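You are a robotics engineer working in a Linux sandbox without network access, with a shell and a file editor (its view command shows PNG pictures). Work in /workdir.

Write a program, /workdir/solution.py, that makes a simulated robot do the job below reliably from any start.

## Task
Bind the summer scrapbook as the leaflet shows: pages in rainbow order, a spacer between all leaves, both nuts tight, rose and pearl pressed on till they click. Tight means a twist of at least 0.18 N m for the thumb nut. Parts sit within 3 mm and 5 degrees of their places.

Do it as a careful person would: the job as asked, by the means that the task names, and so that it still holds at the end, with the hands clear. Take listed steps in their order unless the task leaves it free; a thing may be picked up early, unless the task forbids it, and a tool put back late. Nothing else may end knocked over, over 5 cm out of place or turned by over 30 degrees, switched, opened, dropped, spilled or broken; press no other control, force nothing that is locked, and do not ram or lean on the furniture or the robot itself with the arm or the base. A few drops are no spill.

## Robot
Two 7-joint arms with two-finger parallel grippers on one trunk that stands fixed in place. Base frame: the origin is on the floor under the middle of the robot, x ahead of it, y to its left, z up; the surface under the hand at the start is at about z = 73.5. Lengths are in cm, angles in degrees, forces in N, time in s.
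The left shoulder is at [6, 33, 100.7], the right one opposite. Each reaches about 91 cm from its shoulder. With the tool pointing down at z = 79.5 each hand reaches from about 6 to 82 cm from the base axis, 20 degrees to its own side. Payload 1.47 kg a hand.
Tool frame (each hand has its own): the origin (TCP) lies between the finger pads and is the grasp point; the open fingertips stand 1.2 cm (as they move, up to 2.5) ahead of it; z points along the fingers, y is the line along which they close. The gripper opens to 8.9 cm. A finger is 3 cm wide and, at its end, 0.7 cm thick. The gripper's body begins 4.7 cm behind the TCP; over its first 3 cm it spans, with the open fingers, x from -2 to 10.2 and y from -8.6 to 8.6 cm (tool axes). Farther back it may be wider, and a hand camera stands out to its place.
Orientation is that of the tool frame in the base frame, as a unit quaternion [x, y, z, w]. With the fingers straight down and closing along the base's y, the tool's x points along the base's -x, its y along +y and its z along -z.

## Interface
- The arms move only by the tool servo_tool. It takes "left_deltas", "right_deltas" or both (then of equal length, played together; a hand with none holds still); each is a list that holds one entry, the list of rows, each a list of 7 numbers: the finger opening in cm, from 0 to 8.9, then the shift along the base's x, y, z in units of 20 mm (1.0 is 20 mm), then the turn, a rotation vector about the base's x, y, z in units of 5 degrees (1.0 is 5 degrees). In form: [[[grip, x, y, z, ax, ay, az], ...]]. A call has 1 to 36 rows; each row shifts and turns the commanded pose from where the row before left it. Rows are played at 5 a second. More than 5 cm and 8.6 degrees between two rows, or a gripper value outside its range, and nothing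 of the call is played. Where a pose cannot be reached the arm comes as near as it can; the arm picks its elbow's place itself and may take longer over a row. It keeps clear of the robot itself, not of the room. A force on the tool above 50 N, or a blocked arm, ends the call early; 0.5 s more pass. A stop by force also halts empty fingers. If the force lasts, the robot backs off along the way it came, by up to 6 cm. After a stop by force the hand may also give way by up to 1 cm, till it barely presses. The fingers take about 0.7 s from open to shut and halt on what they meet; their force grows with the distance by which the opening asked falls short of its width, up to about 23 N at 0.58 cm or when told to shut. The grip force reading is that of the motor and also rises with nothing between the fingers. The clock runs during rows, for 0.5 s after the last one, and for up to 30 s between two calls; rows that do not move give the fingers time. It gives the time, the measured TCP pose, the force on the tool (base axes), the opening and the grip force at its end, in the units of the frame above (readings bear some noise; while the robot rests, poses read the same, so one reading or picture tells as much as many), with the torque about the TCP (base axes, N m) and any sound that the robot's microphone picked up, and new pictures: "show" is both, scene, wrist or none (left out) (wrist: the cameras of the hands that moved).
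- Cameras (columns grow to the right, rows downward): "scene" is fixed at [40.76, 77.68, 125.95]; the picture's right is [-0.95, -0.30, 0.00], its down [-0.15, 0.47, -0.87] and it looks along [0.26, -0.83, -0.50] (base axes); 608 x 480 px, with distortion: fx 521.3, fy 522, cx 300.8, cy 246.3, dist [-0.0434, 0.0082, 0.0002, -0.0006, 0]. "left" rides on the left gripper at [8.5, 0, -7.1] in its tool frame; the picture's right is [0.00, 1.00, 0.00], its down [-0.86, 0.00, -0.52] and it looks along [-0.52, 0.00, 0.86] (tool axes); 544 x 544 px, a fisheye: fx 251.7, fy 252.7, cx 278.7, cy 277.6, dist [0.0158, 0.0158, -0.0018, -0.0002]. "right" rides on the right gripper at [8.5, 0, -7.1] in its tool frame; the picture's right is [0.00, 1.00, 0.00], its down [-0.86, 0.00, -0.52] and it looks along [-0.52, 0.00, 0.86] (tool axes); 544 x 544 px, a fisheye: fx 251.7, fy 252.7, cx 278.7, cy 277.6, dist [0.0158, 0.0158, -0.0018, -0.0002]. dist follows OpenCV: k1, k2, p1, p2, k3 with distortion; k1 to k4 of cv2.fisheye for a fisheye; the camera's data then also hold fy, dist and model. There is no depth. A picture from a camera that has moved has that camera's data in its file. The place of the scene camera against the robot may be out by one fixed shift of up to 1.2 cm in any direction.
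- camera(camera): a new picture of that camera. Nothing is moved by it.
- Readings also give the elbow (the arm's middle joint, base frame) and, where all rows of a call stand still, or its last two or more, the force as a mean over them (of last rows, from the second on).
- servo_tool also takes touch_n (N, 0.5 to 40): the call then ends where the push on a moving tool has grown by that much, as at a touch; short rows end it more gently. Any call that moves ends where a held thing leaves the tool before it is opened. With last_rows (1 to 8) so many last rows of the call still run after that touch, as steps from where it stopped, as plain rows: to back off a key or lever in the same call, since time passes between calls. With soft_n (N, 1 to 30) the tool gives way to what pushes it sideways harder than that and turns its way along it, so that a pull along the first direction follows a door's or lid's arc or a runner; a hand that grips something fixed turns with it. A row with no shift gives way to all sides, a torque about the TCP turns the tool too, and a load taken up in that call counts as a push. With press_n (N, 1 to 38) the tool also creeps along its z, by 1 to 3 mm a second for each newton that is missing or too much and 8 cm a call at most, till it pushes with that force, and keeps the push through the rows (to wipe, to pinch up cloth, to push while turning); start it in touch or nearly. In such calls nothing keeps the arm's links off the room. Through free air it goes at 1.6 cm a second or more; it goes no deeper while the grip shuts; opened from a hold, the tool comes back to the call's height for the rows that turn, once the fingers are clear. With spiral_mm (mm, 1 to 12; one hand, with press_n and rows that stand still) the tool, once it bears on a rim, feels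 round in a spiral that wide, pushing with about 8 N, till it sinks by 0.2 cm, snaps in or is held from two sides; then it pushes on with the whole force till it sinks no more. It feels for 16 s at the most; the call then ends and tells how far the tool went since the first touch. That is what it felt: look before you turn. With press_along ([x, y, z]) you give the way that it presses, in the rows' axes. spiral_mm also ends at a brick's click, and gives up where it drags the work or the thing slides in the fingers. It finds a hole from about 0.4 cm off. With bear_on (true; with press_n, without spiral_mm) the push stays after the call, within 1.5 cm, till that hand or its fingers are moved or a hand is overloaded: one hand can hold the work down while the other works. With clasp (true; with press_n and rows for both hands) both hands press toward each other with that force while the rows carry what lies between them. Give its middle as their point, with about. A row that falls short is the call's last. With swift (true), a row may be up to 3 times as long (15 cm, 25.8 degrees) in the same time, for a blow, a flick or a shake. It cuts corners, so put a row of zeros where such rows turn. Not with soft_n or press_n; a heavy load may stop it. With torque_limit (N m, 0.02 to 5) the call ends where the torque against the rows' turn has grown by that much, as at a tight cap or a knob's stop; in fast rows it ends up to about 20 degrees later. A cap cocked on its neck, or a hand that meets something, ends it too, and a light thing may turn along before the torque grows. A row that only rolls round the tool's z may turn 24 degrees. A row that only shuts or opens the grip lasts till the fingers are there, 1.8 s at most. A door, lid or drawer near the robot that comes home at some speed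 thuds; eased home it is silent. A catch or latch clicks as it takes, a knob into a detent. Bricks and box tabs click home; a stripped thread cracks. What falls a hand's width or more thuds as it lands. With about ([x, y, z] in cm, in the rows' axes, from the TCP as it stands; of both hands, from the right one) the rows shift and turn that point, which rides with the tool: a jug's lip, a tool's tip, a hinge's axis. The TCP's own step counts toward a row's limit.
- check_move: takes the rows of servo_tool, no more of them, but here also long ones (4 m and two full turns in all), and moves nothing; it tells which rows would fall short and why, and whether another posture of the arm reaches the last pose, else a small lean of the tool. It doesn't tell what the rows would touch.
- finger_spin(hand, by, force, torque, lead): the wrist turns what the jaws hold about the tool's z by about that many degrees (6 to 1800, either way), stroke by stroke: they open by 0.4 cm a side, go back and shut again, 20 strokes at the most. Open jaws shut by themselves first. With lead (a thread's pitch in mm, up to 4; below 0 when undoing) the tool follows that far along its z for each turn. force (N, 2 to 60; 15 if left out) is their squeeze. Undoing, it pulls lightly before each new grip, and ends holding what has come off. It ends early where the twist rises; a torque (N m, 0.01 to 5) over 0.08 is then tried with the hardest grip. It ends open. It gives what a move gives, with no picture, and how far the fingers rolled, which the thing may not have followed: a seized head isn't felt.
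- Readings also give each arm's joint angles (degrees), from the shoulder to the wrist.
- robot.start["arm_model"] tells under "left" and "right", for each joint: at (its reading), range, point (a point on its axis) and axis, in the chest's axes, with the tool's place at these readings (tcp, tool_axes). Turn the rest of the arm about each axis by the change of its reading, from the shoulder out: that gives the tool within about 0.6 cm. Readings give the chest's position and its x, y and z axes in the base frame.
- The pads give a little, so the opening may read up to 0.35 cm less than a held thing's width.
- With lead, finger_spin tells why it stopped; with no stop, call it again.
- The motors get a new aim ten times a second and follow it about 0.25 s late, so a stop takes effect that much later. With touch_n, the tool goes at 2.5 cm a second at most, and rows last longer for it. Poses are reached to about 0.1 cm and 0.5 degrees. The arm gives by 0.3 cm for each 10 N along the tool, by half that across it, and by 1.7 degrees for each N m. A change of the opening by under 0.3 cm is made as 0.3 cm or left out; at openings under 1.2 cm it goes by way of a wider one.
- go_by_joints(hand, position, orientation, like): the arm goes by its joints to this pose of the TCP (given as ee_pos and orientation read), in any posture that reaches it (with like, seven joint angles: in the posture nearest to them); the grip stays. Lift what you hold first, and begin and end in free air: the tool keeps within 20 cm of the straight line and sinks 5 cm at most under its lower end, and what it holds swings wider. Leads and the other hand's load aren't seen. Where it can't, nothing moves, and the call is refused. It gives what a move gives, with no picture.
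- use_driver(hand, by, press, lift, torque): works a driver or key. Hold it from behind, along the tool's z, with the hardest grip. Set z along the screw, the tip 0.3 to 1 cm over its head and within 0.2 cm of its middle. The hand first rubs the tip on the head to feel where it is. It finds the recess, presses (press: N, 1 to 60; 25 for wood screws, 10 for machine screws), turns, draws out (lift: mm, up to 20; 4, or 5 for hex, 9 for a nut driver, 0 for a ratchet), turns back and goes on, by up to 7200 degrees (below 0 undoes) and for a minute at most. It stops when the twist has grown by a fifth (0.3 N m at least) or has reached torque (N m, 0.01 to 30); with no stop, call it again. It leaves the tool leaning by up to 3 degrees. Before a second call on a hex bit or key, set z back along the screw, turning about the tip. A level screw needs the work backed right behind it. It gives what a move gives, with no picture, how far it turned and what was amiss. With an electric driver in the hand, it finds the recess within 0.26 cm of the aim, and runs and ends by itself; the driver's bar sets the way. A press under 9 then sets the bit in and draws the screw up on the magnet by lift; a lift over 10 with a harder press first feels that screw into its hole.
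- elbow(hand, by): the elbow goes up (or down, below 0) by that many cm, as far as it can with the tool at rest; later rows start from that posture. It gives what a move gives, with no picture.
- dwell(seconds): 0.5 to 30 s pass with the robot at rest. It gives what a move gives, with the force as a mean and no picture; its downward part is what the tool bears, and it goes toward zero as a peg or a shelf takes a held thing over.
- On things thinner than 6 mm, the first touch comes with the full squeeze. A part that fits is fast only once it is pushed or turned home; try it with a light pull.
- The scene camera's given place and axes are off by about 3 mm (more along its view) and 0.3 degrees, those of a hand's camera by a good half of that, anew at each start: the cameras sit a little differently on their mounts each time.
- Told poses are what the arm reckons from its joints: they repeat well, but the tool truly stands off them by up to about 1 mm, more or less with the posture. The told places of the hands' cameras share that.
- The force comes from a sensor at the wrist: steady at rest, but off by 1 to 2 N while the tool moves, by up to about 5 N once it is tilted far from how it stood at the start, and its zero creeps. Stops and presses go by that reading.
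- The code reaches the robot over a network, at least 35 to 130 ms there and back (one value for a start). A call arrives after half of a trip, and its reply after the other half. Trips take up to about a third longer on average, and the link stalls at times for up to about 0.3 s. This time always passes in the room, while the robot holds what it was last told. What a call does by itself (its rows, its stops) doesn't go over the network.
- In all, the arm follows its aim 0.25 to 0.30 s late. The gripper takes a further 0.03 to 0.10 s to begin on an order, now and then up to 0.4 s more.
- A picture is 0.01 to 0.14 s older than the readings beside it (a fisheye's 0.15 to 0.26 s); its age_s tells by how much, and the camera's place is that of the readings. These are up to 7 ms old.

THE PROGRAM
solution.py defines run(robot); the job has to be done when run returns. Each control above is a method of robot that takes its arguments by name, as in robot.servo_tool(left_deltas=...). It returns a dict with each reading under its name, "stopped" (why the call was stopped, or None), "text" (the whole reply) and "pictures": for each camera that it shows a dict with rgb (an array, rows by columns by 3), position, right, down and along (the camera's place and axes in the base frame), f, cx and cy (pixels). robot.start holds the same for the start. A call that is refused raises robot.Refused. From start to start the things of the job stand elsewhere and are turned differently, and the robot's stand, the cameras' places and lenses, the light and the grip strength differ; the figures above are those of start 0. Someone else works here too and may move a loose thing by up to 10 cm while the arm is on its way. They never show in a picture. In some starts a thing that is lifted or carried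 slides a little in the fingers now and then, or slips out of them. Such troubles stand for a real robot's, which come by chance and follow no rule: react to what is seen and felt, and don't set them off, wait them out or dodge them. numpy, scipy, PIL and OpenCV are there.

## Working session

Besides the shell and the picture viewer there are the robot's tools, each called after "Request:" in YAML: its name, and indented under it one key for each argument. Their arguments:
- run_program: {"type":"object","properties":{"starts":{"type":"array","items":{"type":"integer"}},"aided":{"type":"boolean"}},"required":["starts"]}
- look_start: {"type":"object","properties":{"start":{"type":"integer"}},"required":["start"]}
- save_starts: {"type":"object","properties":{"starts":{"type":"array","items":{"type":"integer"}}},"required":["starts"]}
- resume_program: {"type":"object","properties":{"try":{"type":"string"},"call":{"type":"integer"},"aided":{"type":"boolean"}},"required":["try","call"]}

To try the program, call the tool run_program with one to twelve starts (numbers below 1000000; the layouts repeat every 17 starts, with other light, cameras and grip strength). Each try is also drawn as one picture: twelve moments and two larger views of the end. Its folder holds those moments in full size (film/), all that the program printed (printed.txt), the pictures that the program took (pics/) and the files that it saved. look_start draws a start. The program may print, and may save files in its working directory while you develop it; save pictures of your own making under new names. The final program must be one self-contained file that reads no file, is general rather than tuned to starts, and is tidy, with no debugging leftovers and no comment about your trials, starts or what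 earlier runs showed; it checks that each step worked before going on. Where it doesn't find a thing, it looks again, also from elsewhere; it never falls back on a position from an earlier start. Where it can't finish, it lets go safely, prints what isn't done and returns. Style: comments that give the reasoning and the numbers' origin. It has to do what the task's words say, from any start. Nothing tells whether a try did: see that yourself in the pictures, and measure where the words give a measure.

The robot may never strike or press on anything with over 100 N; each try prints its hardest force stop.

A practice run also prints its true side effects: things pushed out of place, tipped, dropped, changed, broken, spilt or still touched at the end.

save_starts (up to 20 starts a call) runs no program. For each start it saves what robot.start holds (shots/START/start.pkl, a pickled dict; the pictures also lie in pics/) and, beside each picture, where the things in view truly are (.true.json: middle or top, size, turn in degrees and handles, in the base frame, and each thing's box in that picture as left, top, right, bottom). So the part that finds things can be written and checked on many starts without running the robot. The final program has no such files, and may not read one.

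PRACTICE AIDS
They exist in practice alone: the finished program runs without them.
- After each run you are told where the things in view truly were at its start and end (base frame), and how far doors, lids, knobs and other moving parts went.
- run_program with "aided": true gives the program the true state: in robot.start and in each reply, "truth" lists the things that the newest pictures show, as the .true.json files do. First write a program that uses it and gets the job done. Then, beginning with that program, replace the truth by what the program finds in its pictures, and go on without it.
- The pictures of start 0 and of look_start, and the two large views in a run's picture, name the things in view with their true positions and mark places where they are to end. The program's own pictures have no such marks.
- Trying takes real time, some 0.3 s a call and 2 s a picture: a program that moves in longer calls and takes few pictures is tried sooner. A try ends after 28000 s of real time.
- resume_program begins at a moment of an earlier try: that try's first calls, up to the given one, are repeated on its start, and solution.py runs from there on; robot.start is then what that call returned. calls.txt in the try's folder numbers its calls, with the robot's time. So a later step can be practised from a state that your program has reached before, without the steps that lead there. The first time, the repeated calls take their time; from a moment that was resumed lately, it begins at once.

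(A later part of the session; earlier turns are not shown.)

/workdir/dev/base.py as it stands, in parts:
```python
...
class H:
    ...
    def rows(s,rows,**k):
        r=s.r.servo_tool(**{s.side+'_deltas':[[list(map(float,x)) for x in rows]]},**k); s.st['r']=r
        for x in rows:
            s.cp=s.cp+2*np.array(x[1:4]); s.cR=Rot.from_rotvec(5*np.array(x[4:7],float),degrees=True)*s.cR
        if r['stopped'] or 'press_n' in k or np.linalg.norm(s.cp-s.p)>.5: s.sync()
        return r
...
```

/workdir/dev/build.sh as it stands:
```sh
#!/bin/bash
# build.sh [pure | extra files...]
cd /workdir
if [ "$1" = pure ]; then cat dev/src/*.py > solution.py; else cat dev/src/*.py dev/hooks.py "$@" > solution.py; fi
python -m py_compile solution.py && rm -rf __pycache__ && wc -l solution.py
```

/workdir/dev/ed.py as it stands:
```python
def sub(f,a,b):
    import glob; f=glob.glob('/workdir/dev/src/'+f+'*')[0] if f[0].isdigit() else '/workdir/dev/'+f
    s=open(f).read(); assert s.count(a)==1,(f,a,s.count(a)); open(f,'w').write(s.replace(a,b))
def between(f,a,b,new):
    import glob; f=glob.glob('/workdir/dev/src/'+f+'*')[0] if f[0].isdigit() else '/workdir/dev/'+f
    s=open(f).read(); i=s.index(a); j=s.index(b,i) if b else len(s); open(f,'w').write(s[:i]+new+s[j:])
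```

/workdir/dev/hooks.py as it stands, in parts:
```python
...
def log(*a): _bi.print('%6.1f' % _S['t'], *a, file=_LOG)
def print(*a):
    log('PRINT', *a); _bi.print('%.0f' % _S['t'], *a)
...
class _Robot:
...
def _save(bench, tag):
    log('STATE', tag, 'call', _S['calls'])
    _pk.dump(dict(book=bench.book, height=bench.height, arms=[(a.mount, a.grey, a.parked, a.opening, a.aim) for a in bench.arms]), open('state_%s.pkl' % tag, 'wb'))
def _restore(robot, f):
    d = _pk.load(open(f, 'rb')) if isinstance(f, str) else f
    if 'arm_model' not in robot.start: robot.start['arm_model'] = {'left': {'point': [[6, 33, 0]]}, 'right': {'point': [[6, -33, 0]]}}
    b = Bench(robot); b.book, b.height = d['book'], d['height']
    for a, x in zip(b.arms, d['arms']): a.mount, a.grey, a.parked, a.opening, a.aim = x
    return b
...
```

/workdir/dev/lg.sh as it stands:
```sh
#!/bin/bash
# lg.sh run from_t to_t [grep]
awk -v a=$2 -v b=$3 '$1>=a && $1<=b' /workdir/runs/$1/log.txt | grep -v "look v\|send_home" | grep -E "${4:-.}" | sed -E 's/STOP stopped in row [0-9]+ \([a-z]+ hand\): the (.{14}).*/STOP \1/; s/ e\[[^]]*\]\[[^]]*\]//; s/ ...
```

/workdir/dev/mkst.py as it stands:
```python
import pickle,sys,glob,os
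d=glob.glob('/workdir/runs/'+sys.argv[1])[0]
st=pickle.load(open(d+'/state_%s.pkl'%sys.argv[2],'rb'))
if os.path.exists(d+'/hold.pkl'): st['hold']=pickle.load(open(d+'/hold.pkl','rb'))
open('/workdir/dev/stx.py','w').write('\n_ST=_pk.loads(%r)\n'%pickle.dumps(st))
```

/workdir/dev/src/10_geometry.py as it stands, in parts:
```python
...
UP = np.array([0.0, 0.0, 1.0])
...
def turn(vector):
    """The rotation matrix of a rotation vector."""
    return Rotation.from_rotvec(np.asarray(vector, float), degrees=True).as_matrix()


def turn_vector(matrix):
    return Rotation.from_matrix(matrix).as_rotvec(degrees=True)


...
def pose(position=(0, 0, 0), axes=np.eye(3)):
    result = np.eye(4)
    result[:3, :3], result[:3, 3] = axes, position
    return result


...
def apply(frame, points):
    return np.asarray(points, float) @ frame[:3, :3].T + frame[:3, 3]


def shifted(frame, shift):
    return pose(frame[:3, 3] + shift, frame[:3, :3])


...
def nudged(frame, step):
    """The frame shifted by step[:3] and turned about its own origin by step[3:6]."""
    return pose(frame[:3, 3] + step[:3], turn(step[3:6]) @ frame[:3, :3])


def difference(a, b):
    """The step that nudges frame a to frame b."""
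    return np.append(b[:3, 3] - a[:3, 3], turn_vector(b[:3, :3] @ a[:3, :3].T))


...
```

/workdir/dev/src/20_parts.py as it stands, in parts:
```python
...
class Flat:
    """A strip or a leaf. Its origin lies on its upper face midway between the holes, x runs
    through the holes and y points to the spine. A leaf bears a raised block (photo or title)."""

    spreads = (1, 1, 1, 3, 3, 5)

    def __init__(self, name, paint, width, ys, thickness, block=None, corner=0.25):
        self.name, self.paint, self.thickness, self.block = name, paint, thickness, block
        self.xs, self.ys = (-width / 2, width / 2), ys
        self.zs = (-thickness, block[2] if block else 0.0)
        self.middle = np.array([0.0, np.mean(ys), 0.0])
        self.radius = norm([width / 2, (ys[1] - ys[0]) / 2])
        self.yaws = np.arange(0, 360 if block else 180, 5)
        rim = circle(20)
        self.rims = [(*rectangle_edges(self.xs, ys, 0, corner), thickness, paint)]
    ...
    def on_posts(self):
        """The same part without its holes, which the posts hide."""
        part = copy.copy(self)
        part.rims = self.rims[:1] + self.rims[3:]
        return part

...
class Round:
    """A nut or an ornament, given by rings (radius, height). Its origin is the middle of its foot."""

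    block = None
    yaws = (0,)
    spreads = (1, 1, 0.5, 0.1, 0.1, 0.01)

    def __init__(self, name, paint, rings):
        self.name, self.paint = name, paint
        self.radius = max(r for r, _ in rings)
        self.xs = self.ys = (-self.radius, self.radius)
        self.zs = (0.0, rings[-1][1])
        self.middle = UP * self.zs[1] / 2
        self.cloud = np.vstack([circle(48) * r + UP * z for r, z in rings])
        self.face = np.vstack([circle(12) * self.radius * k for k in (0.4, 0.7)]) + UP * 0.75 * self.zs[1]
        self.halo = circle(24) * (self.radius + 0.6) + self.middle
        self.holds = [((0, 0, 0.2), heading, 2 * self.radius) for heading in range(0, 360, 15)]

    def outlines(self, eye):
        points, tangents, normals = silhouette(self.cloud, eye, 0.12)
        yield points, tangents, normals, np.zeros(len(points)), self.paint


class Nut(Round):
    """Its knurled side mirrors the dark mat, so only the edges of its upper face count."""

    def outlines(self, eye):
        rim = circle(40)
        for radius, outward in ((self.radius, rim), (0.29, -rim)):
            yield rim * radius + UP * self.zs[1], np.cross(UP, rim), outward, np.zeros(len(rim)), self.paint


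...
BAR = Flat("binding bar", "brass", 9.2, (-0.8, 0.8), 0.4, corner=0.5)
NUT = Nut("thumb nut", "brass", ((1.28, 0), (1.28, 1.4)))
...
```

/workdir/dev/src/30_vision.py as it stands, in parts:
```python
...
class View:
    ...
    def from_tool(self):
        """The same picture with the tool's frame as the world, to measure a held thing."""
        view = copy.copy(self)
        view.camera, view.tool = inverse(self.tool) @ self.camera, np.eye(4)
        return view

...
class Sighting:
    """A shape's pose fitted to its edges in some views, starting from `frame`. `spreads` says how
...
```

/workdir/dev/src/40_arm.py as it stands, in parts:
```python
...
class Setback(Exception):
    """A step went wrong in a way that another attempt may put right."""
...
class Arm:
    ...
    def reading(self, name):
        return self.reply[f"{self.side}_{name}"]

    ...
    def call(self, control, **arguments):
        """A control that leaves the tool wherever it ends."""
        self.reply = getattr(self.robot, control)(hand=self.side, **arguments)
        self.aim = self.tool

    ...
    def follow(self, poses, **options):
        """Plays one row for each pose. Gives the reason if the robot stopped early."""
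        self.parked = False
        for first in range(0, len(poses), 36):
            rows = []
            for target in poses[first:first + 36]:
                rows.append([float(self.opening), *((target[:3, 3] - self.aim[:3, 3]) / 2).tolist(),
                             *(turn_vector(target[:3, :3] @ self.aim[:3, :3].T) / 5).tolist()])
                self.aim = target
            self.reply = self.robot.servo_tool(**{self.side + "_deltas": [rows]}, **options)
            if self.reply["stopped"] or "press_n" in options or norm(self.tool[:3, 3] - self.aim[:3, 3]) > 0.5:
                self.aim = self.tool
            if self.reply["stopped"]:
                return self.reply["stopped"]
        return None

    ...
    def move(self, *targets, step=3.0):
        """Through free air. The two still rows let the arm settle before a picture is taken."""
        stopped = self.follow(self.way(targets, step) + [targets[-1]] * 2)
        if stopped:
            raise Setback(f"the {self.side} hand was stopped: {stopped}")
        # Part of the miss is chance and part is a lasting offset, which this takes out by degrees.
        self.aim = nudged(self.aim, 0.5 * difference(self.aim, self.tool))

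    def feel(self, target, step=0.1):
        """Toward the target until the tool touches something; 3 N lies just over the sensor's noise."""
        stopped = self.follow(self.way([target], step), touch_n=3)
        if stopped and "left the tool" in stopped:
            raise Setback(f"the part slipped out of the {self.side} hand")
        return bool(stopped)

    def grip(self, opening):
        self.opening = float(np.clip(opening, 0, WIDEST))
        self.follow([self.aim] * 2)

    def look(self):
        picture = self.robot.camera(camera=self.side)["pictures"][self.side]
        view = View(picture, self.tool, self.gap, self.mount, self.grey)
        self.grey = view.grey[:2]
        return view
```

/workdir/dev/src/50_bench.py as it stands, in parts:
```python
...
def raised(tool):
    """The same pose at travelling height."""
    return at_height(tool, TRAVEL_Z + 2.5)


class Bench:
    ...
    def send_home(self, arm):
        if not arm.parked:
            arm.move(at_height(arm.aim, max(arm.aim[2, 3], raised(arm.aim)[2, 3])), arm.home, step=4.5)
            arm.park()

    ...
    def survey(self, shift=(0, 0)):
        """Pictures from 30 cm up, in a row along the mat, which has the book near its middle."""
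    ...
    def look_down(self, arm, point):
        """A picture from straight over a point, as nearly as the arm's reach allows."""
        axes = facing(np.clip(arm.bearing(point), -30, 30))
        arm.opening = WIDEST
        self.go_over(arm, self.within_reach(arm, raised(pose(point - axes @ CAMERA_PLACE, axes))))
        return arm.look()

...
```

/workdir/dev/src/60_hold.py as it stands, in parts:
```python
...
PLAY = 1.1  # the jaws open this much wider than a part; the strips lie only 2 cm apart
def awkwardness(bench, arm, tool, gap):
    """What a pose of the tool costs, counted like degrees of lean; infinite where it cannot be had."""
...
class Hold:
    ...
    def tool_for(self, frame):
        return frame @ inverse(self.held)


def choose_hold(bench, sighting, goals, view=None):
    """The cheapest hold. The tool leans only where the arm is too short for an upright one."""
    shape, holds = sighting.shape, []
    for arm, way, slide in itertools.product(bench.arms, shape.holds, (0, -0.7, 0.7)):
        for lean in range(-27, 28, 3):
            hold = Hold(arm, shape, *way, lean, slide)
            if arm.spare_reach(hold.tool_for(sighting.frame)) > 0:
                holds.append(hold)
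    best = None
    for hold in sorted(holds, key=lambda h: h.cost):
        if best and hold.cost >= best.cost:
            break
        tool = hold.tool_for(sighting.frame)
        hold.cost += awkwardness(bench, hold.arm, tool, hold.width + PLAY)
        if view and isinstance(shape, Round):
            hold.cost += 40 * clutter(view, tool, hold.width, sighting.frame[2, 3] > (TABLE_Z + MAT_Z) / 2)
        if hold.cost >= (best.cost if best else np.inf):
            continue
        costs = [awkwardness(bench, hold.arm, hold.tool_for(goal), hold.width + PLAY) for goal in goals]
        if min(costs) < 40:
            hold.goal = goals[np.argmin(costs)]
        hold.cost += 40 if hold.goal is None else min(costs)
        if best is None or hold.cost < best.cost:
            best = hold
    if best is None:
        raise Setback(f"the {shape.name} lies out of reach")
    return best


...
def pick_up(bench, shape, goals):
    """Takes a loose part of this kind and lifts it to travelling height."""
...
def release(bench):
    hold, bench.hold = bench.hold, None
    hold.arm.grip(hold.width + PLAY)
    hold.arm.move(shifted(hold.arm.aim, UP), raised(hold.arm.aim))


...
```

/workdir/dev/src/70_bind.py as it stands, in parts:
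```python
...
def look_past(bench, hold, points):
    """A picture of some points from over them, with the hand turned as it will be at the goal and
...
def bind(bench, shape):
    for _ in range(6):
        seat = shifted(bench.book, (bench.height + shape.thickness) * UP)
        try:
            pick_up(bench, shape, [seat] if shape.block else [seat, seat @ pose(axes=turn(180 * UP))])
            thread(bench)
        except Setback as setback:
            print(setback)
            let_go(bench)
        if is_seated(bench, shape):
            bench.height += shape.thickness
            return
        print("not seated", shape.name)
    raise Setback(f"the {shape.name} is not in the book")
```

```bash
cd /workdir/dev; grep -E "TQ" ../runs/018_start23/log.txt | awk 'NR<=15 || NR%2==0' | cut -c11-100; grep -c STOP ../runs/018_start23/log.txt; grep TRUTH ../runs/018_start23/log.txt | cut -c1-700
```

```text
60 [0.02, 0.16, 0.02] [0.6, 3.6, 0.7] [ 63.32 -13.01  81.51] 2.56
180 [0.02, 0.13, 0.03] [1.6, 4.1, 0.3] [ 63.32 -13.    81.49] 2.56
300 [0.03, 0.1, 0.05] [2.4, 3.2, 0.1] [ 63.31 -13.02  81.52] 2.56
420 [0.0, 0.17, 0.04] [1.9, 3.6, 0.2] [ 63.32 -13.02  81.52] 2.56
540 [0.01, 0.16, 0.04] [2.6, 3.4, 0.3] [ 63.33 -12.98  81.52] 2.56
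660 [0.04, 0.13, 0.04] [1.6, 2.8, 0.3] [ 63.34 -13.01  81.5 ] 2.56
780 [0.01, 0.16, -0.01] [2.0, 2.8, 0.4] [ 63.31 -13.03  81.45] 2.56
900 [0.0, 0.15, 0.04] [1.9, 3.1, 0.1] [ 63.34 -13.02  81.5 ] 2.56
1020 [0.02, 0.19, 0.04] [2.3, 3.2, 0.4] [ 63.34 -13.02  81.55] 2.56
1140 [-0.04, 0.21, 0.03] [2.3, 3.3, 0.2] [ 63.36 -12.98  81.49] 2.56
1260 [0.0, 0.23, 0.03] [2.2, 3.7, 0.2] [ 63.35 -12.99  81.49] 2.56
1380 [-0.06, 0.15, 0.05] [3.0, 0.9, 0.3] [ 63.29 -13.01  81.05] 2.56
1500 [-0.04, 0.12, 0.05] [3.2, 2.2, 0.3] [ 63.29 -12.99  81.04] 2.56
1620 [-0.08, 0.11, 0.03] [2.8, 0.2, 0.1] [ 63.25 -13.04  80.97] 2.56
1740 [-0.04, 0.17, 0.0] [2.3, 1.0, 0.1] [ 63.27 -13.03  81.04] 2.56
1747.5 [-0.1, 0.14, 0.07] [0.3, 3.4, 1.7] [ 63.26 -13.03  81.08] 2.52
1762.5 [-0.1, 0.13, 0.05] [0.6, 2.6, 0.2] [ 63.26 -12.99  81.07] 2.52
1777.5 [-0.08, 0.12, 0.05] [1.3, 2.7, 0.0] [ 63.26 -13.02  81.07] 2.52
1792.5 [-0.1, 0.15, 0.03] [2.1, 2.9, 0.0] [ 63.24 -13.    81.07] 2.52
1807.5 [-0.07, 0.15, 0.03] [2.5, 2.4, 0.2] [ 63.27 -13.01  81.06] 2.52
1822.5 [-0.09, 0.12, 0.06] [3.2, 2.2, 0.1] [ 63.28 -13.03  81.06] 2.52
1837.5 [-0.04, 0.1, 0.03] [3.3, 0.9, 0.1] [ 63.29 -13.01  81.04] 2.52
1852.5 [-0.04, 0.12, 0.03] [3.2, 0.8, 0.1] [ 63.27 -13.03  81.05] 2.52
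1867.5 [-0.13, 0.12, 0.07] [-0.9, 3.4, 0.5] [ 63.21 -13.02  81.02] 2.52
1882.5 [-0.13, 0.15, 0.04] [-0.1, 2.7, 0.0] [ 63.24 -13.01  81.03] 2.52
1897.5 [-0.11, 0.09, 0.05] [1.2, 2.5, 0.0] [ 63.24 -12.99  81.02] 2.52
1912.5 [-0.13, 0.09, 0.05] [1.7, 2.4, 0.0] [ 63.25 -13.    81.  ] 2.52
1927.5 [-0.11, 0.13, 0.03] [2.4, 2.6, 0.0] [ 63.26 -12.99  80.98] 2.52
1942.5 [-0.07, 0.12, 0.02] [2.9, 1.7, 0.3] [ 63.27 -13.    81.  ] 2.52
1957.5 [-0.05, 0.06, 0.07] [3.5, 1.5, 0.2] [ 63.28 -13.03  80.98] 2.52
1972.5 [-0.06, 0.1, 0.05] [3.2, 0.7, 0.1] [ 63.28 -13.04  80.99] 2.52
1987.5 [-0.08, 0.13, 0.05] [0.2, 2.7, 0.1] [ 63.26 -13.01  81.  ] 2.52
2002.5 [-0.1, 0.1, 0.02] [1.3, 1.6, 0.1] [ 63.24 -13.02  81.01] 2.52
2017.5 [-0.11, 0.14, 0.03] [2.0, 1.6, 0.1] [ 63.25 -13.02  81.01] 2.52
2032.5 [-0.13, 0.12, 0.01] [2.8, 1.2, 0.1] [ 63.25 -13.01  81.01] 2.52
2047.5 [-0.12, 0.1, 0.05] [3.3, 0.8, 0.1] [ 63.29 -13.01  81.01] 2.52
2062.5 [-0.09, 0.13, 0.05] [3.0, 0.6, 0.3] [ 63.26 -13.04  80.99] 2.52
2077.5 [-0.07, 0.1, 0.08] [3.3, 1.0, 0.1] [ 63.26 -13.07  80.99] 2.52
2092.5 [-0.09, 0.08, 0.1] [3.4, 0.4, 0.0] [ 63.26 -13.04  80.98] 2.52
2107.5 [-0.13, 0.11, 0.1] [0.6, 1.0, -0.1] [ 63.2  -13.02  81.02] 2.52
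2122.5 [-0.14, 0.16, 0.08] [0.5, 2.2, 0.0] [ 63.24 -12.99  81.02] 2.52
2137.5 [-0.1, 0.16, 0.11] [1.0, 3.3, 0.0] [ 63.27 -12.99  81.01] 2.52
2152.5 [-0.14, 0.16, 0.12] [2.1, 3.3, 0.0] [ 63.24 -12.98  81.01] 2.52
2167.5 [-0.09, 0.13, 0.15] [1.9, 2.4, 0.0] [ 63.25 -13.    81.01] 2.52
2182.5 [-0.07, 0.1, 0.1] [2.8, 2.0, 0.0] [ 63.28 -13.    81.  ] 2.56
2197.5 [-0.07, 0.1, 0.15] [3.3, 1.8, 0.1] [ 63.3  -12.98  80.99] 2.48
2212.5 [-0.06, 0.17, 0.12] [2.1, 2.8, -0.1] [ 63.29 -12.96  80.99] 2.52
2227.5 [-0.12, 0.13, 0.15] [1.6, 1.7, -0.3] [ 63.25 -13.04  81.02] 2.56
2242.5 [-0.09, 0.15, -0.02] [0.7, 2.3, 0.1] [ 63.23 -13.01  80.99] 2.48
2257.5 [-0.1, 0.12, 0.13] [1.5, 1.7, 0.1] [ 63.24 -13.03  80.98] 2.52
2272.5 [-0.13, 0.1, 0.07] [1.5, 2.4, 0.1] [ 63.26 -13.01  80.98] 2.56
2287.5 [-0.1, 0.08, 0.14] [2.5, 1.3, 0.0] [ 63.26 -13.04  80.98] 2.52
2302.5 [-0.11, 0.06, 0.12] [3.0, 1.6, -0.1] [ 63.26 -12.99  80.99] 2.56
2317.5 [-0.09, 0.07, 0.13] [2.5, 2.3, 0.0] [ 63.28 -12.98  80.99] 2.48
2332.5 [-0.09, 0.04, 0.17] [3.3, 1.3, 0.1] [ 63.29 -12.99  81.  ] 2.56
2347.5 [-0.08, 0.04, -0.02] [1.6, 2.4, 1.9] [ 63.24 -13.03  81.09] 2.52
2362.5 [-0.15, 0.11, 0.15] [0.7, 1.6, 0.4] [ 63.26 -13.02  81.06] 2.52
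2377.5 [-0.1, 0.1, 0.06] [0.6, 2.6, 0.1] [ 63.26 -13.01  81.02] 2.52
2392.5 [-0.12, 0.1, 0.15] [0.6, 2.4, 0.2] [ 63.21 -12.97  81.04] 2.52
2407.5 [-0.1, 0.09, 0.09] [1.6, 2.2, 0.0] [ 63.28 -13.02  81.04] 2.56
2422.5 [-0.09, 0.13, 0.15] [1.9, 2.2, 0.2] [ 63.29 -13.03  81.04] 2.52
2437.5 [-0.08, 0.08, 0.13] [2.8, 2.1, 0.2] [ 63.27 -12.97  81.05] 2.56
2452.5 [-0.07, 0.11, 0.18] [2.7, 2.3, 1.1] [ 63.3  -12.98  81.09] 2.48
2467.5 [-0.13, 0.11, 0.13] [0.6, 2.3, 0.1] [ 63.25 -13.02  81.03] 2.56
2482.5 [-0.1, 0.1, 0.1] [1.9, 1.5, 0.2] [ 63.23 -13.01  81.04] 2.48
2497.5 [-0.05, 0.08, 0.1] [0.9, 2.5, 0.2] [ 63.23 -13.01  81.  ] 2.56
2512.5 [-0.06, 0.1, 0.0] [2.4, 1.3, 0.3] [ 63.29 -13.05  81.02] 2.48
2527.5 [-0.08, 0.13, 0.13] [1.9, 1.0, 0.4] [ 63.27 -13.01  80.99] 2.52
2542.5 [-0.06, 0.08, 0.06] [2.8, 1.4, 0.4] [ 63.28 -13.    80.98] 2.52
2557.5 [-0.05, 0.06, 0.19] [2.4, 1.9, 0.3] [ 63.29 -13.    81.  ] 2.52
2572.5 [-0.03, 0.17, 0.06] [2.0, 2.8, 1.3] [ 63.28 -12.94  81.02] 2.56
2587.5 [-0.09, 0.13, 0.18] [0.3, 2.1, 0.1] [ 63.24 -13.01  81.05] 2.52
2602.5 [-0.06, 0.12, 0.09] [1.4, 1.3, 0.2] [ 63.2  -13.01  81.04] 2.56
2617.5 [-0.02, 0.08, 0.14] [1.0, 2.5, 0.1] [ 63.25 -13.02  81.02] 2.48
2632.5 [-0.03, 0.11, 0.14] [1.7, 2.1, 0.1] [ 63.25 -12.99  81.  ] 2.56
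2647.5 [-0.03, 0.12, 0.09] [1.7, 2.0, 0.3] [ 63.25 -12.98  81.03] 2.48
2662.5 [-0.07, 0.13, 0.14] [2.6, 1.3, 0.3] [ 63.29 -13.01  81.01] 2.56
2677.5 [-0.01, 0.08, 0.02] [3.0, 1.6, 0.2] [ 63.26 -13.    81.02] 2.52
2692.5 [-0.02, 0.07, 0.18] [3.0, 1.2, 0.4] [ 63.3  -12.98  81.04] 2.52
2707.5 [-0.07, 0.1, 0.02] [3.0, 0.6, 0.3] [ 63.3  -13.01  80.98] 2.52
2722.5 [-0.11, 0.12, 0.14] [1.2, 0.8, 0.3] [ 63.22 -13.06  80.97] 2.52
2737.5 [-0.08, 0.11, 0.03] [2.7, 0.8, 0.3] [ 63.29 -13.03  80.97] 2.52
2752.5 [-0.1, 0.13, 0.16] [1.0, 1.7, 0.4] [ 63.23 -13.01  80.99] 2.52
2767.5 [-0.07, 0.13, 0.05] [0.9, 1.9, 0.8] [ 63.24 -13.02  80.96] 2.56
2782.5 [-0.04, 0.14, 0.17] [1.3, 1.7, 0.7] [ 63.27 -13.04  80.98] 2.52
2797.5 [-0.05, 0.11, 0.09] [3.0, 1.0, 0.4] [ 63.27 -13.01  81.  ] 2.56
2812.5 [-0.03, 0.13, 0.17] [2.8, 1.5, 0.3] [ 63.3  -12.96  81.01] 2.48
2827.5 [-0.1, 0.09, 0.08] [2.9, 0.5, 0.3] [ 63.27 -13.01  81.03] 2.56
2842.5 [-0.15, 0.13, 0.1] [1.9, 0.2, 0.1] [ 63.27 -13.03  81.02] 2.48
2857.5 [-0.09, 0.1, 0.08] [2.7, 0.0, 0.3] [ 63.27 -13.05  80.99] 2.56
2872.5 [-0.1, 0.13, 0.04] [1.7, 1.1, 0.4] [ 63.21 -13.05  80.99] 2.48
2887.5 [-0.09, 0.12, 0.15] [1.2, 2.4, 0.4] [ 63.21 -12.96  81.  ] 2.56
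2902.5 [-0.06, 0.13, 0.04] [1.8, 2.9, 0.4] [ 63.23 -12.97  80.99] 2.48
2917.5 [-0.1, 0.09, 0.16] [3.2, 1.3, 0.1] [ 63.27 -13.03  80.99] 2.56
2932.5 [-0.08, 0.13, 0.0] [3.4, 1.7, 0.4] [ 63.31 -12.99  80.98] 2.52
0
1080.8 TRUTH [{'name': 'scrapbook page', 'centre': [66.3, -19.1, 75.8], 'size': [13.6, 9.8, 0.8], 'yaw': -90.0, 'tilt': 0, 'foot_top_z': [75.4, 76.2]}, {'name': 'scrapbook page', 'centre': [66.3, -19.0, 76.6], 'size': [13.6, 9.8, 0.8], 'yaw': -89.0, 'tilt': 1, 'foot_top_z': [76.1, 77.1]}, {'name': 'scrapbook page', 'centre': [66.2, -19.0, 77.4], 'size': [13.6, 9.8, 0.8], 'yaw': -90.0, 'tilt': 1, 'foot_top_z': [76.9, 77.9]}, {'name': 'scrapbook page', 'centre': [66.2, -19.0, 78.2], 'size': [13.6, 9.8, 0.8], 'yaw': -90.0, 'tilt': 1, 'foot_top_z': [77.7, 78.8]}, {'name': 'scrapbook page', 'centre': [66.2, -19.0, 79.1], 'size': [13.6, 9.8, 0.8], 'yaw': -90.0, 'tilt': 2, 'foot_top_z': [78.5, 79.7
```

```bash
cd /workdir/dev; grep TRUTH ../runs/018_start23/log.txt | sed 's/}, {/\n/g' | cut -c1-200 | tail -12; grep -E "TQ" ../runs/018_start23/log.txt | awk '$3>2040 && $3<2300' | sed 's/[][,]//g' | awk '{printf "%s:%s/%s ", $3,$6,$NF}'
```

```text
'name': 'scrapbook page', 'centre': [66.2, -19.0, 78.2], 'size': [13.6, 9.8, 0.8], 'yaw': -90.0, 'tilt': 1, 'foot_top_z': [77.7, 78.8]
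'name': 'scrapbook page', 'centre': [66.2, -19.0, 79.1], 'size': [13.6, 9.8, 0.8], 'yaw': -90.0, 'tilt': 2, 'foot_top_z': [78.5, 79.7]
'name': 'scrapbook page', 'centre': [66.1, -18.9, 79.9], 'size': [13.6, 9.8, 0.8], 'yaw': -90.0, 'tilt': 2, 'foot_top_z': [79.2, 80.5]
'name': 'scrapbook front cover', 'centre': [66.0, -18.6, 80.9], 'size': [13.4, 10.4, 1.3], 'yaw': -91.0, 'tilt': 3, 'foot_top_z': [79.9, 81.9]
'name': 'binding bar', 'centre': [66.2, -13.1, 80.6], 'size': [1.6, 9.2, 0.4], 'yaw': -91.0, 'tilt': 3, 'foot_top_z': [80.4, 80.9]
'name': 'thumb nut', 'centre': [71.7, 19.4, 75.1], 'size': [2.6, 2.6, 1.4], 'yaw': -89.0, 'tilt': 0, 'foot_top_z': [74.4, 75.8]
'name': 'thumb nut', 'centre': [63.2, -13.1, 81.5], 'size': [2.6, 2.6, 1.4], 'yaw': 124.0, 'tilt': 0, 'foot_top_z': [80.8, 82.2]
'name': 'rose stud', 'centre': [74.0, -30.1, 75.1], 'size': [2.4, 2.4, 1.4], 'yaw': -179.0, 'tilt': 0, 'foot_top_z': [74.4, 75.8]
'name': 'pearl stud', 'centre': [68.2, -62.4, 74.2], 'size': [2.4, 2.4, 1.4], 'yaw': 147.0, 'tilt': 0, 'foot_top_z': [73.5, 74.9]
'name': 'scrapbook back cover', 'centre': [66.2, -18.6, 78.2], 'size': [13.4, 10.4, 7.6], 'yaw': -90.0, 'tilt': 0, 'foot_top_z': [74.4, 82.0]
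'name': 'project board', 'centre': [63.5, -18.5, 74.4], 'size': [84.0, 32.0, 1.8], 'yaw': -90.0, 'tilt': 0, 'foot_top_z': [73.5, 75.3]
'name': 'scrapbook leaflet', 'centre': [94.3, -13.1, 86.8], 'size': [42.0, 19.3, 26.5], 'yaw': -81.0, 'tilt': 0, 'foot_top_z': [73.5, 100.0]}]
2047.5:0.05/2.52 2055.0:0.03/2.52 2062.5:0.05/2.52 2070.0:0.07/2.52 2077.5:0.08/2.52 2085.0:0.09/2.52 2092.5:0.1/2.52 2100.0:0.09/2.52 2107.5:0.1/2.52 2115.0:0.08/2.52 2122.5:0.08/2.52 2130.0:0.1/2.52 2137.5:0.11/2.52 2145.0:0.11/2.52 2152.5:0.12/2.52 2160.0:0.11/2.52 2167.5:0.15/2.52 2175.0:0.14/2.56 2182.5:0.1/2.56 2190.0:-0.01/2.48 2197.5:0.15/2.48 2205.0:0.15/2.48 2212.5:0.12/2.52 2220.0:0.16/2.52 2227.5:0.15/2.56 2235.0:0.07/2.56 2242.5:-0.02/2.48 2250.0:0.13/2.48 2257.5:0.13/2.52 2265.0:0.12/2.56 2272.5:0.07/2.56 2280.0:0.07/2.48 2287.5:0.14/2.52 2295.0:0.11/2.52 
```

```bash
cd /workdir/dev; python mkst.py 017_start23 spin; sed -n '409,413p' ../runs/017_start23/calls.txt; cat > x4.py <<'EOF'

def run(robot):
    robot=_Robot(robot); bench=_restore(robot,_ST); L,R=bench.arms
    def truth():
        r=robot.camera(camera='right'); log('TRUTH',[(t['name'][-5:],t['centre'],t['yaw'],t['tilt']) for t in r['truth'] if 'cover' in t['name'] or ('nut' in t['name'] and t['centre'][2]>80)])
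    truth()
    for by in (720,360,360,180,120,120,120,120,120,120):
        R.call('finger_spin',by=by,lead=1.25,torque=0.2,force=15); truth()
        if R.reply['stopped']: break
    for tq in (0.2,0.25,0.25,0.3,0.4,0.6):
        R.call('finger_spin',by=360,lead=1.25,torque=tq,force=15); log('TRUTH tq',tq); truth()
EOF
./build.sh dev/stx.py dev/x4.py
```

```text
409 743.7 s camera
410 748.2 s servo_tool
411 749.5 s servo_tool
412 790.2 s finger_spin
413 790.3 s camera
1224 solution.py
```

Request:
resume_program:
  try: "017_start23"
  call: 411
  aided: true

```text
start 23: the program ran to its end; ended at 1097 s after 31 calls; force stops 0; side effects: none; picture: runs/019_start23/film.png
truly, at the start (base frame, cm): spacer strip middle [67.5, 19.1, 75.5], turned -90.0 degrees; scrapbook page middle [53.5, 13.6, 75.7], turned -90.0 degrees; spacer strip middle [67.5, 15.5, 75.5], turned -90.0 degrees; scrapbook page middle [53.5, -35.4, 75.7], turned -90.0 degrees; spacer strip middle [67.5, 11.9, 75.5], turned -90.0 degrees; scrapbook page middle [53.5, -2.4, 75.7], turned -90.0 degrees; spacer strip middle [67.5, 8.3, 75.5], turned -90.0 degrees; scrapbook page middle [53.5, -51.4, 75.7], turned -90.0 degrees; spacer strip middle [67.5, -48.9, 75.5], turned -90.0 degrees; scrapbook page middle [53.0, -18.9, 75.7], turned -90.0 degrees; spacer strip middle [67.5, -52.5, 75.5], turned -90.0 degrees; scrapbook page middle [66.3, -2.4, 75.7], turned -90.0 degrees; spacer strip middle [67.5, -56.1, 75.5], turned -90.0 degrees; scrapbook front cover middle [66.3, -35.0, 75.9], turned -90.0 degrees; binding bar middle [67.5, -45.3, 75.4], turned -90.0 degrees; thumb nut middle [76.5, 11.5, 75.1], turned -90.0 degrees
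truly, at the end (base frame, cm): scrapbook page middle [66.3, -18.9, 75.8], turned -90.0 degrees; scrapbook page middle [66.3, -18.8, 76.6], turned -90.0 degrees; scrapbook page middle [66.3, -18.9, 77.4], turned -90.0 degrees; scrapbook page middle [66.2, -18.9, 78.2], turned -90.0 degrees; scrapbook page middle [66.3, -18.9, 79.0], turned -90.0 degrees; scrapbook page middle [66.2, -18.8, 79.9], turned -90.0 degrees; scrapbook front cover middle [66.2, -18.4, 80.9], turned -91.0 degrees; binding bar middle [66.3, -12.9, 80.6], turned -91.0 degrees; thumb nut middle [71.7, 19.5, 75.1], turned -89.0 degrees; thumb nut middle [63.3, -12.9, 81.5], turned 86.0 degrees; rose stud middle [74.0, -30.1, 75.1], turned -179.0 degrees; pearl stud middle [68.2, -62.4, 74.2], turned 147.0 degrees; scrapbook back cover middle [66.3, -18.5, 78.2], turned -90.0 degrees; project board middle [63.5, -18.5, 74.4], turned -90.0 degrees; scrapbook leaflet middle [94.3, -13.1, 86.8], turned -81.0 degrees; blue shorts middle [64.7, 43.4, 76.7], its own corners (two of the hem, then the upper outer ends) [[60.2, 44.8, 73.6], [61.5, 32.1, 73.6], [72.4, 31.7, 74.1], [74.8, 44.7, 73.8]], the middle of its top edge [67.3, 35.7, 73.6], 19% lying open
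```

```bash
cd /workdir/dev; W=260 ./lg.sh 019_start23 0 9999 | sed 's/run<<module> finger_spin//; s/F \[.*gap [0-9.]* [0-9.]*//'
```

```text
 0.0 TRUTH [('cover', [66.2, -18.5, 80.8], -90.0, 0), ('b nut', [63.2, -13.0, 82.1], 165.0, 0)]
 790.4 #2 R  [63.24 -12.97 83.99] rv[0.1 -0.1] yaw -90.3  {'fingers rolled': 720.0, 'strokes': 5} 
 790.4 TRUTH [('cover', [66.2, -18.5, 80.8], -90.0, 0), ('b nut', [63.2, -13.0, 81.9], 165.0, 0), ('cover', [66.3, -18.5, 78.2], -90.0, 0)]
 818.1 #4 R  [63.3 -12.96 83.88] rv[0.2 -0.4] yaw -90.2  {'fingers rolled': 360.0, 'strokes': 3} 
 818.1 TRUTH [('cover', [66.2, -18.5, 80.8], -91.0, 0), ('b nut', [63.3, -13.0, 81.8], 165.0, 0), ('cover', [66.3, -18.5, 78.2], -90.0, 0)]
 845.5 #6 R  [63.31 -12.92 83.83] rv[-0. -0.6] yaw -90.6  {'fingers rolled': 360.0, 'strokes': 3} 
 845.5 TRUTH [('cover', [66.2, -18.5, 80.8], -91.0, 0), ('b nut', [63.3, -12.9, 81.7], 165.0, 0), ('cover', [66.3, -18.5, 78.2], -90.0, 0)]
 861.2 #8 R  [63.35 -12.88 83.82] rv[-0.1 -1. ] yaw -150.6  {'fingers rolled': 180.0, 'strokes': 2} 
 861.2 TRUTH [('cover', [66.2, -18.5, 80.8], -91.0, 0), ('b nut', [63.3, -12.9, 81.7], -15.0, 0), ('cover', [66.3, -18.4, 78.2], -90.0, 0)]
 882.1 #10 R  [63.31 -12.9 83.72] rv[-0.2 -1. ] yaw -150.5  {'fingers rolled': 120.0, 'strokes': 2} 
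 882.1 TRUTH [('cover', [66.2, -18.4, 80.9], -91.0, 1), ('b nut', [63.4, -12.9, 81.7], -135.0, 0), ('cover', [66.3, -18.5, 78.2], -90.0, 0)]
 902.9 #12 R  [63.33 -12.89 83.67] rv[-0.3 -0.9] yaw -150.5  {'fingers rolled': 120.0, 'strokes': 2} 
 902.9 TRUTH [('cover', [66.2, -18.4, 80.9], -91.0, 1), ('b nut', [63.4, -12.9, 81.6], 105.0, 0), ('cover', [66.3, -18.5, 78.2], -90.0, 0)]
 923.5 #14 R  [63.28 -12.89 83.67] rv[-0.9 -0.3] yaw -150.1  {'fingers rolled': 120.0, 'strokes': 2} 
 923.5 TRUTH [('cover', [66.2, -18.4, 80.9], -91.0, 2), ('b nut', [63.3, -12.9, 81.6], -15.0, 0), ('cover', [66.3, -18.4, 78.2], -90.0, 0)]
 944.8 #16 R  [63.3 -12.88 83.67] rv[-0.8 -0.2] yaw -149.9  {'fingers rolled': 120.0, 'strokes': 2} 
 944.8 TRUTH [('cover', [66.1, -18.4, 80.9], -91.0, 2), ('b nut', [63.3, -12.9, 81.6], -134.0, 0), ('cover', [66.3, -18.4, 78.2], -90.0, 0)]
 964.9 #18 R  [63.32 -12.88 83.59] rv[-0.8 -0.1] yaw -50.6  STOP the twist at the wrist rose to the torque asked for {'fingers rolled': 17.0, 'strokes': 2} 
 964.9 TRUTH [('cover', [66.2, -18.4, 80.9], -91.0, 2), ('b nut', [63.3, -12.9, 81.5], -155.0, 0), ('cover', [66.3, -18.4, 78.2], -90.0, 0)]
 977.1 #20 R  [63.29 -12.84 83.59] rv[-0.9 -0.2] yaw -55.8  STOP the twist at the wrist rose to the torque asked for {'fingers rolled': 2.0, 'strokes': 2} 
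 977.1 TRUTH tq 0.2
 977.1 TRUTH [('cover', [66.2, -18.4, 80.9], -91.0, 2), ('b nut', [63.3, -12.9, 81.5], -160.0, 0), ('cover', [66.3, -18.5, 78.2], -90.0, 0)]
 989.3 #22 R  [63.28 -12.81 83.59] rv[-0.7 -0.1] yaw -67.6  STOP the twist at the wrist rose to the torque asked for {'fingers rolled': 1.0, 'strokes': 2} 
 989.3 TRUTH tq 0.25
 989.3 TRUTH [('cover', [66.2, -18.4, 80.9], -91.0, 3), ('b nut', [63.3, -12.9, 81.5], -171.0, 0), ('cover', [66.3, -18.5, 78.2], -90.0, 0)]
1001.0 #24 R  [63.31 -12.76 83.61] rv[-0.7 -0. ] yaw -75.5  STOP the twist at the wrist rose to the torque asked for {'fingers rolled': 1.0, 'strokes': 2} 
1001.0 TRUTH tq 0.25
1001.0 TRUTH [('cover', [66.2, -18.4, 80.9], -91.0, 3), ('b nut', [63.4, -12.9, 81.5], -179.0, 0), ('cover', [66.3, -18.5, 78.2], -90.0, 0)]
1012.9 #26 R  [63.34 -12.72 83.6 ] rv[-0.6 0.1] yaw -87.1  STOP the twist at the wrist rose to the torque asked for {'fingers rolled': 1.0, 'strokes': 2} 
1012.9 TRUTH tq 0.3
1012.9 TRUTH [('cover', [66.2, -18.4, 80.9], -91.0, 3), ('b nut', [63.4, -12.9, 81.5], 170.0, 0), ('cover', [66.3, -18.5, 78.2], -90.0, 0)]
1045.7 #28 R  [63.35 -12.87 83.55] rv[-0.5 0.3] yaw -86.7  {'fingers rolled': 360.0, 'strokes': 3} 
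1045.7 TRUTH tq 0.4
1045.7 TRUTH [('cover', [66.2, -18.4, 80.9], -91.0, 3), ('b nut', [63.4, -12.9, 81.5], 140.0, 0), ('cover', [66.3, -18.5, 78.2], -90.0, 0)]
1096.6 #30 R  [63.26 -12.93 83.3 ] rv[-0.8 0.2] yaw -76.6  {'fingers rolled': 360.0, 'strokes': 7} 
1096.6 TRUTH tq 0.6
1096.6 TRUTH [('cover', [66.2, -18.4, 80.9], -91.0, 3), ('b nut', [63.3, -12.9, 81.5], 86.0, 0), ('cover', [66.3, -18.5, 78.2], -90.0, 0)]
```

```bash
cd /workdir; cat > solution.py <<'EOF'
import numpy as np
from scipy.spatial.transform import Rotation as R
def run(robot):
    p=np.array(robot.start['left_ee_pos']); q=R.from_quat(robot.start['left_orientation'])
    for d in (0.0013,0.002,0.003,0.004,0.006,0.008,0.012,0.014,0.024):
        for k in range(3): r=robot.servo_tool(left_deltas=[[[8.9,d,0,-d,0,0,d]]*36])
        p2=np.array(r['left_ee_pos']); q2=R.from_quat(r['left_orientation'])
        print(d,'want %.2f cm %.2f deg'%(d*216,d*540),np.round(p2-p,2),np.round((q2*q.inv()).as_rotvec(degrees=True),2)); p,q=p2,q2
EOF
```

```text
(no output)
```

Request:
run_program:
  starts: [1]

```text
start 1: the program ran to its end; ended at 213 s after 27 calls; force stops 0; side effects: none; picture: runs/020_start1/film.png
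truly, at the start (base frame, cm): spacer strip middle [67.5, 39.1, 75.5], turned -90.0 degrees; scrapbook page middle [53.5, 33.6, 75.7], turned -90.0 degrees; spacer strip middle [67.5, 35.5, 75.5], turned -90.0 degrees; scrapbook page middle [53.5, -15.4, 75.7], turned -90.0 degrees; spacer strip middle [67.5, 31.9, 75.5], turned -90.0 degrees; scrapbook page middle [53.5, 17.6, 75.7], turned -90.0 degrees; spacer strip middle [67.5, 28.3, 75.5], turned -90.0 degrees; scrapbook page middle [53.5, -31.4, 75.7], turned -90.0 degrees; spacer strip middle [67.5, -28.9, 75.5], turned -90.0 degrees; scrapbook page middle [53.0, 1.1, 75.7], turned -90.0 degrees; spacer strip middle [67.5, -32.5, 75.5], turned -90.0 degrees; scrapbook page middle [66.3, 17.6, 75.7], turned -90.0 degrees; spacer strip middle [67.5, -36.1, 75.5], turned -90.0 degrees; scrapbook front cover middle [66.3, -15.0, 75.9], turned -90.0 degrees; binding bar middle [67.5, -25.3, 75.4], turned -90.0 degrees; thumb nut middle [75.2, 33.0, 75.1], turned 68.0 degrees
truly, at the end (base frame, cm): spacer strip middle [67.5, 39.1, 75.5], turned -90.0 degrees; scrapbook page middle [53.5, 33.6, 75.7], turned -90.0 degrees; spacer strip middle [67.5, 35.5, 75.5], turned -90.0 degrees; scrapbook page middle [53.5, -15.4, 75.7], turned -90.0 degrees; spacer strip middle [67.5, 31.9, 75.5], turned -90.0 degrees; scrapbook page middle [53.5, 17.6, 75.7], turned -90.0 degrees; spacer strip middle [67.5, 28.3, 75.5], turned -90.0 degrees; scrapbook page middle [53.5, -31.4, 75.7], turned -90.0 degrees; spacer strip middle [67.5, -28.9, 75.5], turned -90.0 degrees; scrapbook page middle [53.0, 1.1, 75.7], turned -90.0 degrees; spacer strip middle [67.5, -32.5, 75.5], turned -90.0 degrees; scrapbook page middle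 [66.3, 17.6, 75.7], turned -90.0 degrees; spacer strip middle [67.5, -36.1, 75.5], turned -90.0 degrees; scrapbook front cover middle [66.3, -15.0, 75.9], turned -90.0 degrees; binding bar middle [67.5, -25.3, 75.4], turned -90.0 degrees; thumb nut middle [75.2, 33.0, 75.1], turned 68.0 degrees
0.0013 want 0.28 cm 0.70 deg [ 0.01 -0.02  0.  ] [0.   0.   1.03]
0.002 want 0.43 cm 1.08 deg [0. 0. 0.] [0.   0.   0.92]
0.003 want 0.65 cm 1.62 deg [ 1.15 -0.01 -1.03] [0.   0.   1.03]
0.004 want 0.86 cm 2.16 deg [ 1.06 -0.02 -1.1 ] [0.   0.   2.41]
0.006 want 1.30 cm 3.24 deg [ 1.09  0.09 -1.14] [0.   0.   2.99]
0.008 want 1.73 cm 4.32 deg [ 2.16  0.01 -2.14] [0.11 0.01 4.61]
0.012 want 2.59 cm 6.48 deg [ 2.14 -0.01 -2.17] [-0.01  0.11  6.49]
0.014 want 3.02 cm 7.56 deg [ 3.14 -0.04 -3.22] [ 0.05 -0.23  7.49]
0.024 want 5.18 cm 12.96 deg [ 5.5   0.05 -5.4 ] [-0.04  0.1  12.81]
```

```bash
cd /workdir/dev; tail -4 ../runs/018_start23/log.txt | cut -c1-200 | grep -v TRUTH
python - <<'EOF'
from ed import *
sub('40','''                rows.append([float(self.opening), *((target[:3, 3] - self.aim[:3, 3]) / 2).tolist(),
                             *(turn_vector(target[:3, :3] @ self.aim[:3, :3].T) / 5).tolist()])
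                self.aim = target
''','''                # The robot rounds each row to 0.01 cm and degrees; left to it, that would add up.
                step = np.round(difference(self.aim, target), 2)
                rows.append([float(self.opening), *(step / [2, 2, 2, 5, 5, 5]).tolist()])
                self.aim = nudged(self.aim, step)
''')
sub('20','''    spreads = (1, 1, 1, 3, 3, 5)
''','''    spreads = (1, 1, 1, 3, 3, 5)
    swing = 0
''')
sub('20','''    spreads = (1, 1, 0.5, 0.1, 0.1, 0.01)
''','''    spreads = (1, 1, 0.5, 0.1, 0.1, 0.01)
    swing = 0
''')
sub('20','''upper face count."""
''','''upper face count."""

    swing = 52  # a stroke of the hand turns it from this far on one side to as far on the other
''')
sub('60','''        costs = [awkwardness(bench, hold.arm, hold.tool_for(goal), hold.width + PLAY) for goal in goals]
''','''        costs = [max(awkwardness(bench, hold.arm, hold.tool_for(spun(goal, angle)), hold.width + PLAY)
                     for angle in {-shape.swing, 0, shape.swing}) for goal in goals]
''')
sub('10','''def difference(''','''def spun(frame, angle):
    """The frame turned about its own z."""
    return frame @ pose(axes=turn(angle * UP))


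def difference(''')
sub('70','seat @ pose(axes=turn(180 * UP))','spun(seat, 180)')
EOF
cat > src/75_fasten.py <<'EOF'
# ---------------------------------------------------------------------------
# The nuts and the ornaments.
# ---------------------------------------------------------------------------

PITCH = 0.1    # of the posts' thread
TWIST = 0.25   # N m; 0.18 is asked for, and the wrist's reading may be off by 0.05


def tighten(bench):
    """Turns the held nut home, stroke by stroke, about the post rather than about the tool's
    own axis, since the tool has to lean to get this far."""
    hold, arm = bench.hold, bench.hold.arm
    axis = pose((arm.tool @ hold.held)[:3, 3], hold.goal[:3, :3])

    def sweep(start, end, pitch, **options):
        angles = np.linspace(start, end, int(abs(end - start) / 7.5) + 2)[1:]
        return arm.follow([hold.tool_for(shifted(spun(axis, a), UP * pitch * (a - start) / 360)) for a in angles], **options)

    start, stiff = 0, 0
    for _ in range(32):
        stopped = sweep(start, -NUT.swing, PITCH, torque_limit=TWIST)
        end = difference(axis, arm.tool @ hold.held)[5]
        strain = np.array(arm.reading("wrist_force"))
        arm.grip(hold.width + PLAY)
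        strain -= arm.reading("wrist_force")
        stiff = stiff + 1 if stopped else 0
        if stiff == 2:
            return release(bench)
        axis = shifted(axis, np.clip(0.015 * strain, -0.05, 0.05) + UP * PITCH * (end - start) / 360)
        start = NUT.swing
        sweep(end, start, 0)
        arm.grip(hold.width - 0.8)
        if not hold.firm:
            raise Setback("the thumb nut has come off its post")
    raise Setback("the thumb nut does not get tight")


EOF
cat > x5.py <<'EOF'

def run(robot):
    robot=_Robot(robot); bench=_restore(robot,_ST); L,R=bench.arms
    def truth(arm):
        r=robot.camera(camera=arm.side); log('TRUTH',[(t['name'][-9:],t['centre'],t['yaw'],t['tilt']) for t in r['truth'] if t['centre'][2]>79.5 and 'leaf' not in t['name'] or 'back' in t['name']])
    bench.survey()
    for x in (3,-3):
        seat=bench.book@pose([x,0,bench.height])
        for _ in range(3):
            try: pick_up(bench,NUT,[spun(seat,a) for a in range(0,360,15)]); break
            except Setback as e: print(e)
        hold=bench.hold; arm=hold.arm
        view=look_past(bench,hold,apply(bench.book,[[-4,0,6.1],[4,0,6.1]]))
        Sighting(NUT,hold.held,[view.from_tool()],(0.3,0.2,0.3,0.3,3,0.01),0.3)
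        bar=Sighting(BAR.on_posts(),shifted(bench.book,6.1*UP),[view],(0.5,0.5,0.01,0.01,0.01,1),0.3)
        hold.goal[:2,3]=apply(bar.frame,[x,0,0])[:2]
        tool=hold.tool_for(hold.goal)
        arm.move(raised(tool),shifted(tool,1.6*UP)); arm.look()
        arm.feel(tool,0.05)
        log('nut at',difference(hold.goal,arm.tool@hold.held)); truth(arm)
        tighten(bench); bench.look_down(arm,seat[:3,3]); truth(arm)
    for a in bench.arms: bench.send_home(a)
    _save(bench,'nuts')
EOF
./build.sh dev/st23.py dev/x5.py
```

```text
1080.8 #250 L grip<run  [ 62.22 -13.36  83.52] rv[ 2.2 -8.6] yaw 15.0 e[-0.07  0.    0.02][-0.   0.  -0.3] F [0.2, 3.2, 0.4] Tz 0.05 gap 2.52 22.0   
1083.1 #252 L move<run  [ 62.21 -13.42  86.68] rv[ 2.2 -8.5] yaw 14.9 e[-0.08 -0.06 -0.07][-0.   0.2 -0.4] F [0.8, 0.7, -3.6] Tz -0.01 gap 2.52 22.4   
1083.1   look v000 run<<module>
1284 solution.py
```

Request:
resume_program:
  try: "013_start23"
  call: 362
  aided: true

```text
start 23: the program crashed; ended at 718 s after 29 calls; force stops 0; side effects: none; picture: runs/021_start23/film.png
truly, at the start (base frame, cm): spacer strip middle [67.5, 19.1, 75.5], turned -90.0 degrees; scrapbook page middle [53.5, 13.6, 75.7], turned -90.0 degrees; spacer strip middle [67.5, 15.5, 75.5], turned -90.0 degrees; scrapbook page middle [53.5, -35.4, 75.7], turned -90.0 degrees; spacer strip middle [67.5, 11.9, 75.5], turned -90.0 degrees; scrapbook page middle [53.5, -2.4, 75.7], turned -90.0 degrees; spacer strip middle [67.5, 8.3, 75.5], turned -90.0 degrees; scrapbook page middle [53.5, -51.4, 75.7], turned -90.0 degrees; spacer strip middle [67.5, -48.9, 75.5], turned -90.0 degrees; scrapbook page middle [53.0, -18.9, 75.7], turned -90.0 degrees; spacer strip middle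 [67.5, -52.5, 75.5], turned -90.0 degrees; scrapbook page middle [66.3, -2.4, 75.7], turned -90.0 degrees; spacer strip middle [67.5, -56.1, 75.5], turned -90.0 degrees; scrapbook front cover middle [66.3, -35.0, 75.9], turned -90.0 degrees; binding bar middle [67.5, -45.3, 75.4], turned -90.0 degrees; thumb nut middle [76.5, 11.5, 75.1], turned -90.0 degrees
truly, at the end (base frame, cm): spacer strip middle [66.3, -13.1, 75.1], turned -90.0 degrees; scrapbook page middle [66.3, -19.0, 75.8], turned -90.0 degrees; spacer strip middle [66.3, -13.0, 75.9], turned -90.0 degrees; scrapbook page middle [66.3, -18.9, 76.6], turned -89.0 degrees; spacer strip middle [66.2, -13.0, 76.7], turned -89.0 degrees; scrapbook page middle [66.3, -19.0, 77.4], turned -90.0 degrees; spacer strip middle [66.2, -13.1, 77.5], turned -90.0 degrees; scrapbook page middle [66.3, -19.0, 78.2], turned -90.0 degrees; spacer strip middle [66.3, -13.1, 78.2], turned -90.0 degrees; scrapbook page middle [66.3, -19.0, 78.9], turned -90.0 degrees; spacer strip middle [66.3, -13.1, 79.0], turned -90.0 degrees; scrapbook page middle [66.3, -18.9, 79.7], turned -90.0 degrees; spacer strip middle [66.2, -13.1, 79.8], turned -90.0 degrees; scrapbook front cover middle [66.2, -18.5, 80.8], turned -90.0 degrees; binding bar middle [66.3, -13.0, 80.7], turned -89.0 degrees; thumb nut middle [71.7, 19.5, 75.1], turned -89.0 degrees
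694 the thumb nut has moved
707 the thumb nut has moved
717 the thumb nut has moved
Traceback (most recent call last):
  File "solution.py", line 1273, in run
    hold=bench.hold; arm=hold.arm
                         ^^^^^^^^
AttributeError: 'NoneType' object has no attribute 'arm'
```

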